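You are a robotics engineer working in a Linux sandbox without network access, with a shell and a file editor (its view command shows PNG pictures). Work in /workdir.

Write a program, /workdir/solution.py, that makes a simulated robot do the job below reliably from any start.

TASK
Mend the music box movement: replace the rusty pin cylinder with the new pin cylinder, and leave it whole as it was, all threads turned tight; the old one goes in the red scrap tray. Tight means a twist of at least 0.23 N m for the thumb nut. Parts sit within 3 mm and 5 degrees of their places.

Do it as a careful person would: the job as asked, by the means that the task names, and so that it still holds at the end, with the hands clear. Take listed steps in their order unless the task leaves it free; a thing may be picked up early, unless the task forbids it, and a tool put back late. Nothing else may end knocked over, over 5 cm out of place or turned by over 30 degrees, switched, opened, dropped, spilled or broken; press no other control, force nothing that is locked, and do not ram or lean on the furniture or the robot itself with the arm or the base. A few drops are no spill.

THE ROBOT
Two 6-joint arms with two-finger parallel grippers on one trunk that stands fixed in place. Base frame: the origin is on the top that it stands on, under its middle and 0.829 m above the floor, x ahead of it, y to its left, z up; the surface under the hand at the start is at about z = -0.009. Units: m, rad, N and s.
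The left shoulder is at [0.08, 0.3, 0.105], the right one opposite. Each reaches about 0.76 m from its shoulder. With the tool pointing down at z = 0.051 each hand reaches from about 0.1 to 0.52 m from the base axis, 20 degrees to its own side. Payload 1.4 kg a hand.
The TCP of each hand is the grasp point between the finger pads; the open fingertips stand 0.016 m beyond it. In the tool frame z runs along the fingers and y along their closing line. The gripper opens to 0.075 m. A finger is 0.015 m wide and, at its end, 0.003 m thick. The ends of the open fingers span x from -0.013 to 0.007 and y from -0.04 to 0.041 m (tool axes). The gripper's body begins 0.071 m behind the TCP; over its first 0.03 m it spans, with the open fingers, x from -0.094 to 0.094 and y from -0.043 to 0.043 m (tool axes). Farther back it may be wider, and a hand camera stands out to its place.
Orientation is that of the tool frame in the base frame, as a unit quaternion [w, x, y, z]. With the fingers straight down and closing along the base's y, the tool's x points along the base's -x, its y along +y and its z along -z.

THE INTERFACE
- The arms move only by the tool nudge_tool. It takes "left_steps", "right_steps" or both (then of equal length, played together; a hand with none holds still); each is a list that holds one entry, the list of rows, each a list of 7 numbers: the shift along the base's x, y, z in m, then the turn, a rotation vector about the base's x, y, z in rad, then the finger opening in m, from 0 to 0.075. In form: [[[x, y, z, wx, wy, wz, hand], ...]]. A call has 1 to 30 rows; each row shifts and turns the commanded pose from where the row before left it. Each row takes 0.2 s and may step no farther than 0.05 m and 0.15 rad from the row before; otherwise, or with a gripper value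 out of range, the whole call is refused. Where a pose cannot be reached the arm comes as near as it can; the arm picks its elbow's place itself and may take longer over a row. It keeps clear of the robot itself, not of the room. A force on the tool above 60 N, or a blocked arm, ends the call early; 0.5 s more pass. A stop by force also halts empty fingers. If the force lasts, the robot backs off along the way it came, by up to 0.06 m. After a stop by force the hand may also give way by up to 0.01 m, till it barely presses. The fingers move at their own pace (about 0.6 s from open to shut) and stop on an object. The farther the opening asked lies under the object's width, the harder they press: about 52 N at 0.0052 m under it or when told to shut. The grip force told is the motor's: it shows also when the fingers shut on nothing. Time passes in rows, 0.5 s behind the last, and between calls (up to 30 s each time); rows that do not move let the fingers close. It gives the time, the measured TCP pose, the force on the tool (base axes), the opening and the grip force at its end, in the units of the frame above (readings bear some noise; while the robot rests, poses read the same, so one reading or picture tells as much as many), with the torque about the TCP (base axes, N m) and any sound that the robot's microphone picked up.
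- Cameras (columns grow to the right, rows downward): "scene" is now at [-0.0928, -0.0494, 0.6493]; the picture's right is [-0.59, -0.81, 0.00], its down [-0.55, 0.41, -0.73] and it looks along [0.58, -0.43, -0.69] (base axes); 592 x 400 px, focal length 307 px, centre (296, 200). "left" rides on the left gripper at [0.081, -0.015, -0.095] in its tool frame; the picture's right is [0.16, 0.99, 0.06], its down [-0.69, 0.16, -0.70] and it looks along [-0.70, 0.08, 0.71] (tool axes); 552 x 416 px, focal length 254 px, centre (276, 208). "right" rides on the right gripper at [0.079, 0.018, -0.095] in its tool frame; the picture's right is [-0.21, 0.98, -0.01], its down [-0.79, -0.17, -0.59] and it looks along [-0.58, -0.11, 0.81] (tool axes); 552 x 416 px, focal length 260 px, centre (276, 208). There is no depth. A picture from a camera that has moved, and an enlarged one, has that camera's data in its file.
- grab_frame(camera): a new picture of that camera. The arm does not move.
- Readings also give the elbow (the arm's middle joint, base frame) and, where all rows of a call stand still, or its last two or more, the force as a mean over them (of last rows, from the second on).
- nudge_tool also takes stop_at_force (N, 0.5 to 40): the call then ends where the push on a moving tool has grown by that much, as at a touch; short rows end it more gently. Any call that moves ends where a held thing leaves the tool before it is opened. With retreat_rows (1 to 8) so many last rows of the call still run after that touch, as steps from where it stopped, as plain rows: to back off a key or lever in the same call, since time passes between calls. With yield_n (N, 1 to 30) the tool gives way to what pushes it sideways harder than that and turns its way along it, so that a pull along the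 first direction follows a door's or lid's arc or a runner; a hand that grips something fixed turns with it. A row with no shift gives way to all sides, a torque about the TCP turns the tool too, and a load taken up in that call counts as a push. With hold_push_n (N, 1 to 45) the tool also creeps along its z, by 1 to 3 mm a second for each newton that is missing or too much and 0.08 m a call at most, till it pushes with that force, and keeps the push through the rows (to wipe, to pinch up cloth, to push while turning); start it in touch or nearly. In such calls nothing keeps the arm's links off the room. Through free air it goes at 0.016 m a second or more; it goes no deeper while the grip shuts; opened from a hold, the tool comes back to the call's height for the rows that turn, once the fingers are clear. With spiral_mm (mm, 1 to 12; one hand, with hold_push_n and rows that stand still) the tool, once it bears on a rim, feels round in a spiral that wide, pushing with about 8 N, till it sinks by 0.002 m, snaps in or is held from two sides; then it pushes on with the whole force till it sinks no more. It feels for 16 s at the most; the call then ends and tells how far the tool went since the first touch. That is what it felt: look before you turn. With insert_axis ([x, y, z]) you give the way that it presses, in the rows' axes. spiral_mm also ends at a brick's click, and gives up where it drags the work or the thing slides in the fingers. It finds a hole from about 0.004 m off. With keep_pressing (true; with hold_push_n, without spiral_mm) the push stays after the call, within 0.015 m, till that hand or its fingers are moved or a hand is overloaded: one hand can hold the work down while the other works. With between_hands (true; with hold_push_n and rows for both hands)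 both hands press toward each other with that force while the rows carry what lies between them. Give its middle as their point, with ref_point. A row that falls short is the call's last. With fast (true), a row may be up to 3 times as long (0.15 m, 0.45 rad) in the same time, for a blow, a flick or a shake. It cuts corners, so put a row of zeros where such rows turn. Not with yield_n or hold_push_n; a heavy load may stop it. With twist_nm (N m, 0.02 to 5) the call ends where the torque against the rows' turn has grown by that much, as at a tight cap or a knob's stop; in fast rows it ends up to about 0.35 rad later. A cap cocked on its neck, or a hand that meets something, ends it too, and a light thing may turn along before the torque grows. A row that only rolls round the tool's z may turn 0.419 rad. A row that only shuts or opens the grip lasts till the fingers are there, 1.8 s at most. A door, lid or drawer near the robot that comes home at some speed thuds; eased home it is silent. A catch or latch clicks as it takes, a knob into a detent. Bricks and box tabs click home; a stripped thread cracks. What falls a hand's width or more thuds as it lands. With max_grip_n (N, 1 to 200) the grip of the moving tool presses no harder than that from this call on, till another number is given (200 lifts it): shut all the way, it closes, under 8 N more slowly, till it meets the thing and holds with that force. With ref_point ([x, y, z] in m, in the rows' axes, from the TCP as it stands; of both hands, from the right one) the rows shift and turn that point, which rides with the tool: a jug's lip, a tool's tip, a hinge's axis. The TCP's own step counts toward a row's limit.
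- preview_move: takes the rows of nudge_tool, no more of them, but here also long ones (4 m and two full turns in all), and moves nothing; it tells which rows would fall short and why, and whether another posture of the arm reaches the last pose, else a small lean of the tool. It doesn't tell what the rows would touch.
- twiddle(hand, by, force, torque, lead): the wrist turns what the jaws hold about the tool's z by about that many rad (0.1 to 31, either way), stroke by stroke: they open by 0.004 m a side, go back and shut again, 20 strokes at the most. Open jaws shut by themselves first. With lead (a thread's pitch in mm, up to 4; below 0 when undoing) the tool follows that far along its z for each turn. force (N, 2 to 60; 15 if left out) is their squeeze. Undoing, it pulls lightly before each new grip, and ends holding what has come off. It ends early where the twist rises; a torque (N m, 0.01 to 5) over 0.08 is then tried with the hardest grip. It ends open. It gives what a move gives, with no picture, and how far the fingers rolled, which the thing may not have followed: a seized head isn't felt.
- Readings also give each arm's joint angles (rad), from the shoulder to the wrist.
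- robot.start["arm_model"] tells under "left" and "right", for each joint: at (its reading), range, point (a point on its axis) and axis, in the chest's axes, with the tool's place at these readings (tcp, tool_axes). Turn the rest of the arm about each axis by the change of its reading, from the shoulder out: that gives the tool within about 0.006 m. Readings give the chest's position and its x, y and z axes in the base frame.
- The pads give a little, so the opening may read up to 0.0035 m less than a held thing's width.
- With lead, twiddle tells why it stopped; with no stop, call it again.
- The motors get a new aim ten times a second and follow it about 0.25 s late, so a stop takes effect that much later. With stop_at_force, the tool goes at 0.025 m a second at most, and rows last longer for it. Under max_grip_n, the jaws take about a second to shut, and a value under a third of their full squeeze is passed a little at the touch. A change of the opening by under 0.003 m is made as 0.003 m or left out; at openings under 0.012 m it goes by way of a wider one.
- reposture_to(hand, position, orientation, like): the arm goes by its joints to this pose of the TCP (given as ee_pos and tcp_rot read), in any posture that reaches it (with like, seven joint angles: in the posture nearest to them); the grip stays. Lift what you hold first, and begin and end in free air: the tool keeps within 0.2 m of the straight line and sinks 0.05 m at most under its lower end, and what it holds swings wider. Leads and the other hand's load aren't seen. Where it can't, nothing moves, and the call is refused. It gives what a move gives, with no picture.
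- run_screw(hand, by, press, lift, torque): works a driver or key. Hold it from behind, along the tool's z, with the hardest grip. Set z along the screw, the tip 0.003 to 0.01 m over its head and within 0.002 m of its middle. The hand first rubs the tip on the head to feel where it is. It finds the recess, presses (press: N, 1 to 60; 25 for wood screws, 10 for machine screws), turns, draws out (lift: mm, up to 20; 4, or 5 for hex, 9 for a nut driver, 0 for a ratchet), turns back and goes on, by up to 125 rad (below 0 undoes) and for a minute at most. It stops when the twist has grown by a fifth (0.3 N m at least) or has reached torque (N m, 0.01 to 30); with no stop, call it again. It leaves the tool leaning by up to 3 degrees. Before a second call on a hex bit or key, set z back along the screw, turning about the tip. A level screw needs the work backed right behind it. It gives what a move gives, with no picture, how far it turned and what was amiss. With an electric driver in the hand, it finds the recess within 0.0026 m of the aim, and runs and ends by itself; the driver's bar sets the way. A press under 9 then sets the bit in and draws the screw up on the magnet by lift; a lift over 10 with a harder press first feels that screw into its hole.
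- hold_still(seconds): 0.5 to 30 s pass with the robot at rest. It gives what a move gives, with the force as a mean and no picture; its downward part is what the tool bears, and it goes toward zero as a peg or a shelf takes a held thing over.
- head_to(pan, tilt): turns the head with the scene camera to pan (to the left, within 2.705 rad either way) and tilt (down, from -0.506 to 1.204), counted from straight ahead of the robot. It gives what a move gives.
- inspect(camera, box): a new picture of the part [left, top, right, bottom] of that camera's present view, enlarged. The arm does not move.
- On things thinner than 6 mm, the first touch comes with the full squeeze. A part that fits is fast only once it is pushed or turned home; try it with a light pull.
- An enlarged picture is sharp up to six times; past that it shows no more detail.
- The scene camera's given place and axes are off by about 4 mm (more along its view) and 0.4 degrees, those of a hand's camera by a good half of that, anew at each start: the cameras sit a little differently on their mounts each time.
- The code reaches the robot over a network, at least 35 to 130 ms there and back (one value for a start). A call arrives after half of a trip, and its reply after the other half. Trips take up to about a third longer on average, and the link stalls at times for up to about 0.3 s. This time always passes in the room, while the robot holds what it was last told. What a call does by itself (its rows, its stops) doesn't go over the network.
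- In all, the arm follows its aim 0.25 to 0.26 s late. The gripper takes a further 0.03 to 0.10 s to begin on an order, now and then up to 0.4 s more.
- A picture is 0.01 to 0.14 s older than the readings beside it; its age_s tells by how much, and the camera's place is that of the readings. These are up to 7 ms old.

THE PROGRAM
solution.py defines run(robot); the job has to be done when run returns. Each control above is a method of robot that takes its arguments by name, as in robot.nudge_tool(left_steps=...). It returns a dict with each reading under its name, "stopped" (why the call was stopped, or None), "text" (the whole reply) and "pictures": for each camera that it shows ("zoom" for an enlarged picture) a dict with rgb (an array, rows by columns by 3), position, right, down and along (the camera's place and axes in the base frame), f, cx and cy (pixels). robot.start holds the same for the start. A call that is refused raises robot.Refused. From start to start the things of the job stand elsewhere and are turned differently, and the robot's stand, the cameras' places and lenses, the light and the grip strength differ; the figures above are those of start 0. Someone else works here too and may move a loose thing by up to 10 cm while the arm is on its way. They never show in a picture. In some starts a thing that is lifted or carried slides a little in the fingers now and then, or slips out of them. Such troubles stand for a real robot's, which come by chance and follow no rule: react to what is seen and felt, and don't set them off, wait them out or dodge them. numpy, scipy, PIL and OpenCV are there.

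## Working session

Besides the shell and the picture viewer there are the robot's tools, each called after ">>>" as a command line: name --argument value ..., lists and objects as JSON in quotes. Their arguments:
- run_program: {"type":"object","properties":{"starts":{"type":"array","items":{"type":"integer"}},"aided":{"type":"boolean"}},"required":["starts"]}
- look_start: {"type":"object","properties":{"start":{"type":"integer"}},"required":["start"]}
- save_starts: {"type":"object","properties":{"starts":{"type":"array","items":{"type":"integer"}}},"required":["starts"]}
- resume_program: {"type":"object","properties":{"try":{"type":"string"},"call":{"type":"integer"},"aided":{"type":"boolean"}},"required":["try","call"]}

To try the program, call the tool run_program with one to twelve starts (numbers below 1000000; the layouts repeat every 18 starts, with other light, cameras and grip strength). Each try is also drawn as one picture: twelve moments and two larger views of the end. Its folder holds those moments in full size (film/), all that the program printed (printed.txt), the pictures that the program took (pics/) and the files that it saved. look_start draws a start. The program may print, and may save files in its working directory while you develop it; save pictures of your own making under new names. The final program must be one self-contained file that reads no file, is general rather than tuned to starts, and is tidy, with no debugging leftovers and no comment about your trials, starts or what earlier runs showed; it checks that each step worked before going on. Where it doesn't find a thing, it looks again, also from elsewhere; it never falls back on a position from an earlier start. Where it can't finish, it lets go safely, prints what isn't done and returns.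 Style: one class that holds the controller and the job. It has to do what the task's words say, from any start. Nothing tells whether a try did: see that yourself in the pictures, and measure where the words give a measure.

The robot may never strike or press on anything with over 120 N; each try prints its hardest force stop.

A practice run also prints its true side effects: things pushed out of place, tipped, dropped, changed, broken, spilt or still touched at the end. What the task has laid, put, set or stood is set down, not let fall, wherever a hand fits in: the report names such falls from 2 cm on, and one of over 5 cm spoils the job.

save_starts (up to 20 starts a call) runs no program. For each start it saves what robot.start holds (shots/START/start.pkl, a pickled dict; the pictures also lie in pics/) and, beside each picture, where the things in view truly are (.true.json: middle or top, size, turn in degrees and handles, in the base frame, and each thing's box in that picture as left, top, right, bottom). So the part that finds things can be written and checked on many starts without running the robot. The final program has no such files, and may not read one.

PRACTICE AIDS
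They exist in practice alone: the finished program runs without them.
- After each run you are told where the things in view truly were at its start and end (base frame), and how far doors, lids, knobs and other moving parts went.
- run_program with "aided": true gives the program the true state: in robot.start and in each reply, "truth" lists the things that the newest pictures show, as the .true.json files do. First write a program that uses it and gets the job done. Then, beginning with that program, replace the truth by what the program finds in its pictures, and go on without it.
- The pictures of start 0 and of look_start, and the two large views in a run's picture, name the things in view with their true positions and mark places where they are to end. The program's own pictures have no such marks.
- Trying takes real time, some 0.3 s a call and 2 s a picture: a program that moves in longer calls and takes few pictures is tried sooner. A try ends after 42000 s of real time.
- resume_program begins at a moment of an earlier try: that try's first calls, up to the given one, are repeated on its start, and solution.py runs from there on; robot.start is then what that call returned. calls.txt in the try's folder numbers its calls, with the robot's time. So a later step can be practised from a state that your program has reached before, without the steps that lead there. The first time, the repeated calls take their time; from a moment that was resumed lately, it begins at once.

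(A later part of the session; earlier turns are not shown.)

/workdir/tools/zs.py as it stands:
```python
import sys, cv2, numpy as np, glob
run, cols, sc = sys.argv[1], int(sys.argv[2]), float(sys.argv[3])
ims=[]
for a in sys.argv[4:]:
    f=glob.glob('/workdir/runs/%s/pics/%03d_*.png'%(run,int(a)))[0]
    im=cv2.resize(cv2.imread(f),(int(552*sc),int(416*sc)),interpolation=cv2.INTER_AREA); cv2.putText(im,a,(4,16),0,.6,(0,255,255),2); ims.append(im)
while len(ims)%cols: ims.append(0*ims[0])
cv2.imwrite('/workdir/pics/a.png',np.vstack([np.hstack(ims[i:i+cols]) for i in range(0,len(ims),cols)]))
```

View /workdir/runs/072_start163/film.png

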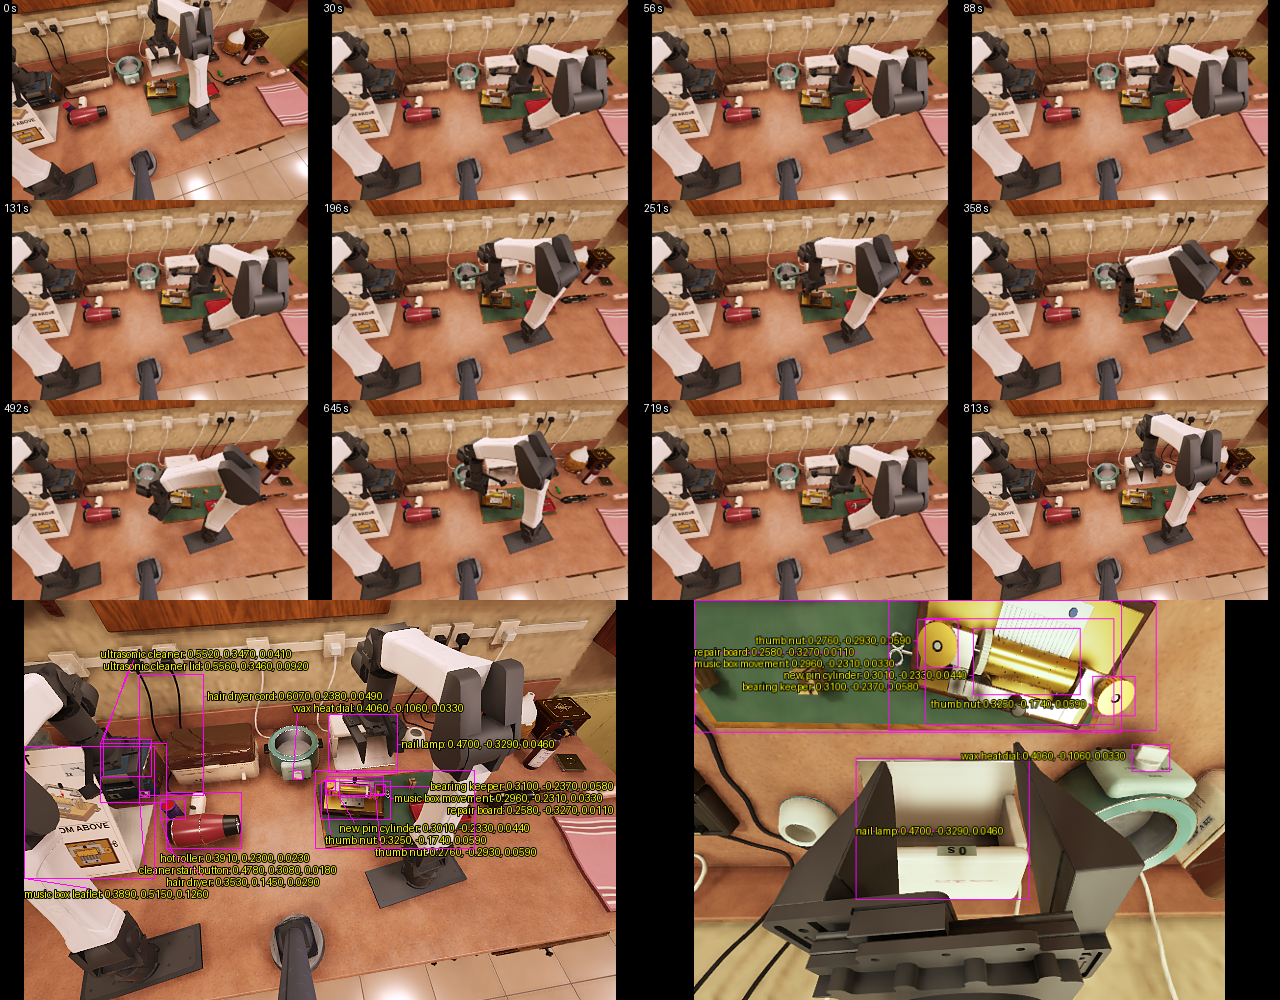

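```bash
cd /workdir && python3 tools/zs.py 072_start163 4 0.6 469 472 473 476 && cp pics/a.png pics/b.png; for s in 164 172 173; do echo "== $s"; ls runs/072_start$s/pics | grep png | sed 's/_zoom.png//; s/.png//' | tr '\n' ' '; echo; done
```

```text
== 164
000_left 000_right 000_scene 003_scene 004 005 008_scene 009 011 013 016 018 021 027 029 035 041 047 053 058 064 069 074 079 084 089 094 099 100 103 104 106 112 114 119 121 127 129 134 139 144 148 153 158 162 167 172 176 181 185 187 191 196 197 199 200 202 208 210 212 215 218 219 221 225 227 229 231 235 237 239 243 246 247 250 251 254 256 259 261 262 264 265 267 268 271 272 275 277 279 282 284 285 290 291 293 294 296 297 299 300 303 305 309 312 314 315 317 318 321 322 324 325 327 328 331 332 334 335 337 338 340 341 343 344 347 352 356 360 365 369 373 378 384 385 387 397 398 400 406 408 411 412 414 416 418 421 424 427 428 430 431 433 434 436 437 439 440 442 443 445 446 449 451 456 460 464 469 473 477 482 488 489 492 501 502 504 510 511 518 521 522 525 
== 172
000_left 000_right 000_scene 003_scene 004 005 008_scene 009 011 013 016 018 024 031 037 043 048 053 059 065 071 076 081 086 091 096 097 100 101 104 108 110 114 116 122 127 132 137 141 146 151 156 160 165 170 174 179 184 185 188 189 191 195 197 202 204 207 209 210 212 217 219 221 224 227 229 233 236 237 240 241 243 247 249 252 254 255 258 259 261 262 265 266 269 271 274 277 280 281 283 284 287 288 290 291 293 294 296 297 299 300 304 306 309 310 312 314 316 318 321 324 325 327 328 330 331 334 339 343 347 352 356 360 365 369 376 377 379 381 389 390 392 401 402 404 414 415 417 424 426 430 434 436 437 439 440 442 443 445 446 449 451 455 460 464 468 473 477 481 485 493 494 496 505 506 508 511 518 519 521 529 530 532 534 539 542 543 546 
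== 173
000_left 000_right 000_scene 003_scene 004 005 008_scene 009 011 013 016 020 026 028 034 040 046 052 058 064 069 075 080 085 090 095 100 101 104 105 107 113 115 119 121 126 129 133 138 143 148 152 157 162 167 170 175 179 184 188 194 195 197 198 200 204 206 210 213 215 216 218 222 225 228 231 233 235 241 244 245 248 251 252 254 257 260 261 263 267 272 275 277 278 282 283 287 288 290 291 294 295 297 298 301 303 307 310 312 313 316 317 319 320 322 323 326 329 331 334 336 337 340 341 343 344 346 347 349 350 353 354 358 359 361 362 364 365 368 373 377 381 386 390 394 399 403 407 414 415 417 426 427 429 435 436 438 444 445 447 453 454 456 458 463 465 468 471 473 474 478 479 481 482 485 487 491 495 500 504 508 512 517 521 527 528 530 540 541 543 550 551 553 558 561 562 565 
```

View /workdir/pics/b.png

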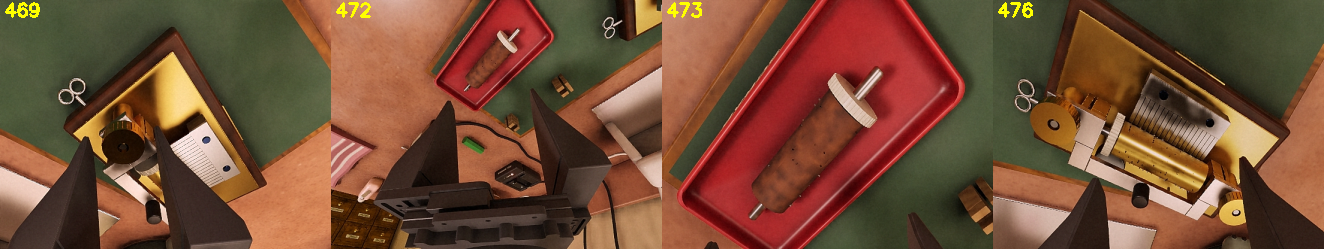

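```bash
cd /workdir && python3 tools/zs.py 072_start164 6 0.42 106 112 114 119 408 411 412 414 416 418 421 424 && cp pics/a.png pics/b.png; python3 tools/zs.py 072_start172 6 0.42 191 195 197 202 306 309 310 312 314 316 318 321 && cp pics/a.png pics/c.png; python3 tools/zs.py 072_start173 6 0.42 245 248 251 252 254 257 260 261 263 267 272 275 && python3 -c "
import cv2,numpy as np
cv2.imwrite('pics/d.png',np.vstack([cv2.imread('pics/%s.png'%n) for n in 'bca']))"
```

```text
(no output)
```

View /workdir/pics/d.png

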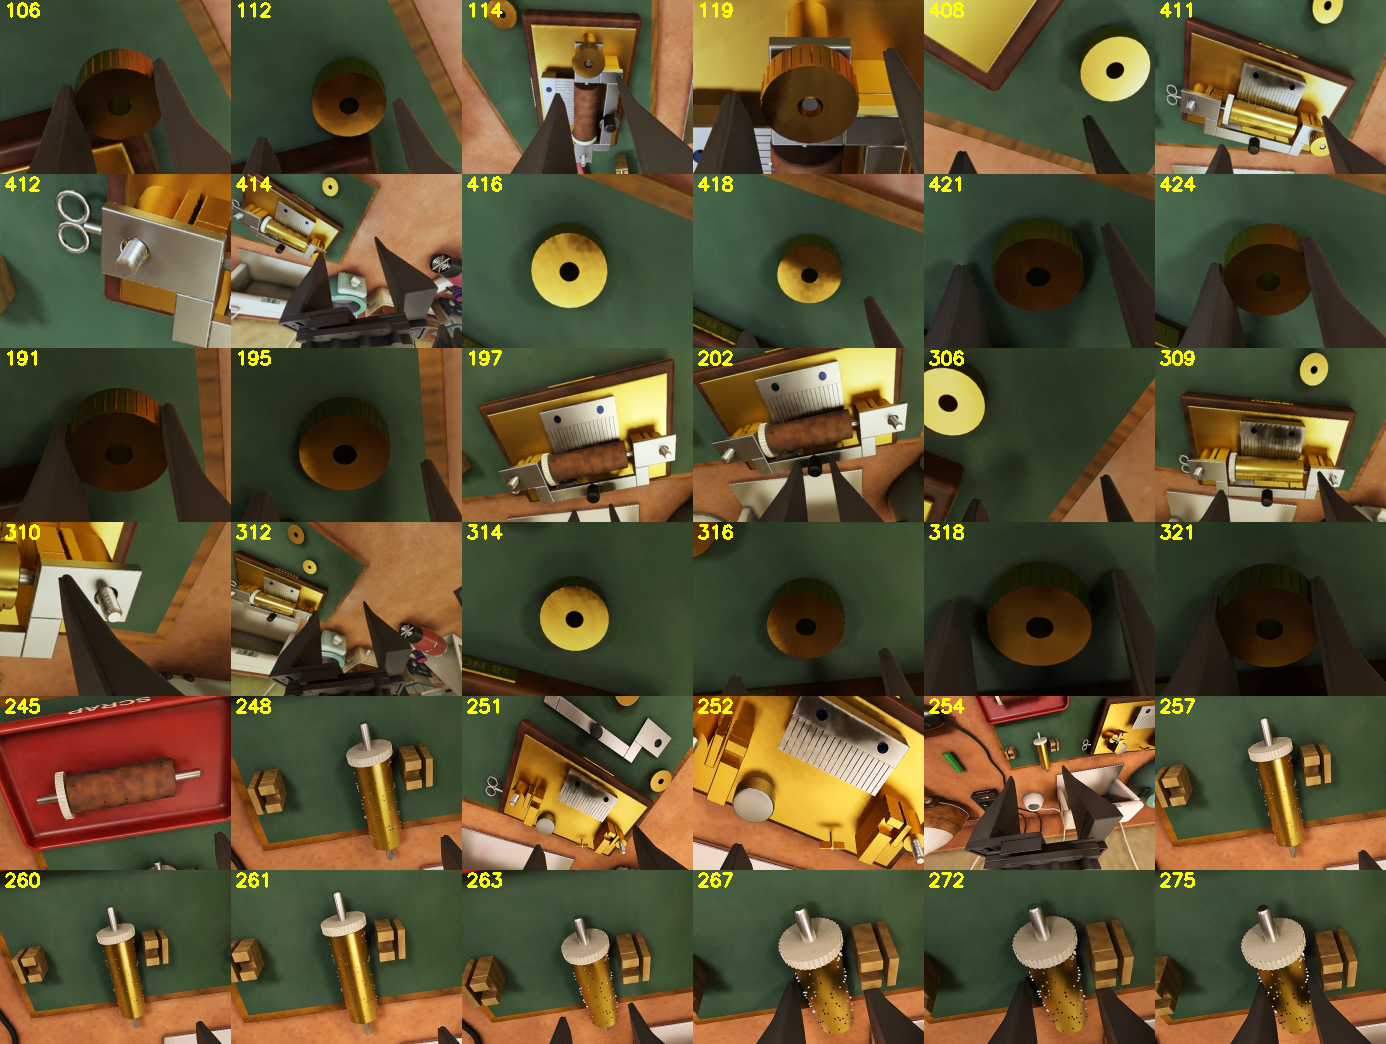

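```bash
cd /workdir && cmp solution.py runs/072_start174/solution.py && echo "same as tested"; python3 -m py_compile solution.py && echo compiles; awk 'length>120' solution.py | wc -l; grep -nE "^(class|import|from) " solution.py; grep -niE "DEV|debug|truth|pickle|open\(|imwrite|trial|start [0-9]|earlier|TODO" solution.py; grep -n "print(" solution.py; sed -n 1,22p solution.py; tail -28 solution.py
```

```text
same as tested
compiles
0
9:from contextlib import suppress
10:from itertools import groupby, product
11:from types import SimpleNamespace
13:import cv2
14:import numpy as np
15:from scipy.spatial import KDTree
16:from scipy.spatial.transform import Rotation
582:class Repair:
1702:                print(f"Trying again: {trouble}.")
1727:            print("The rusty cylinder is in the tray, the new one and the keeper are in place, and the nuts are tight:",
1731:            print(f"Stopped because {trouble}. Not done: {left}.")
"""Replaces the rusty pin cylinder of a music box movement.

The two thumb nuts and the keeper plate come off, the rusty cylinder goes into the scrap tray, the new one into the
bearings, and the keeper and the nuts go back on and are tightened.

Every thing is found by laying a model of its edges onto the pictures. The arm's readings are some millimetres and
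degrees off, so the hand is guided by its own camera, which sees the fingers, the held part and the movement together.
"""
from contextlib import suppress
from itertools import groupby, product
from types import SimpleNamespace

import cv2
import numpy as np
from scipy.spatial import KDTree
from scipy.spatial.transform import Rotation

MM = 0.001
UP = np.array([0.0, 0.0, 1.0])
TONES = np.float32([[0.33, 1.2, 0.4], [0.34, -1.2, 0.4], [0.33, 0, -0.8]])  # rgb to grey, red-green, yellow-blue


                self.park(name)
        with suppress(LookupError):
            for name in self.held():
                self.touch_down(0.15)
                self.let_go(name, "room")
        self.play([self.ease(), max(self.arm.opening, 0.04)], fast=True)
        self.travel(self.arm.home)

    def work(self):
        steps = [*((self.lay_aside, name) for name in (*NUTS, "keeper")), (self.scrap, "rusty cylinder"),
                 (self.put_in, "new cylinder"), (self.put_in, "keeper"),
                 *product((self.screw_on, self.straighten_by), NUTS[::-1]),
                 (self.check_on, "rusty cylinder"), (self.look_over, "movement")]
        try:
            self.survey()
            while steps:
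                self.carry_out(*steps[0])
                del steps[0]
            print("The rusty cylinder is in the tray, the new one and the keeper are in place, and the nuts are tight:",
                  " and ".join(f"{twist:.2f}" for twist in self.twists.values()), "N m.")
        except Exception as trouble:
            left = ", ".join(f"{step.__name__.replace('_', ' ')} the {name}" for step, name in steps)
            print(f"Stopped because {trouble}. Not done: {left}.")
        self.withdraw()


def run(robot):
    Repair(robot).work()
```

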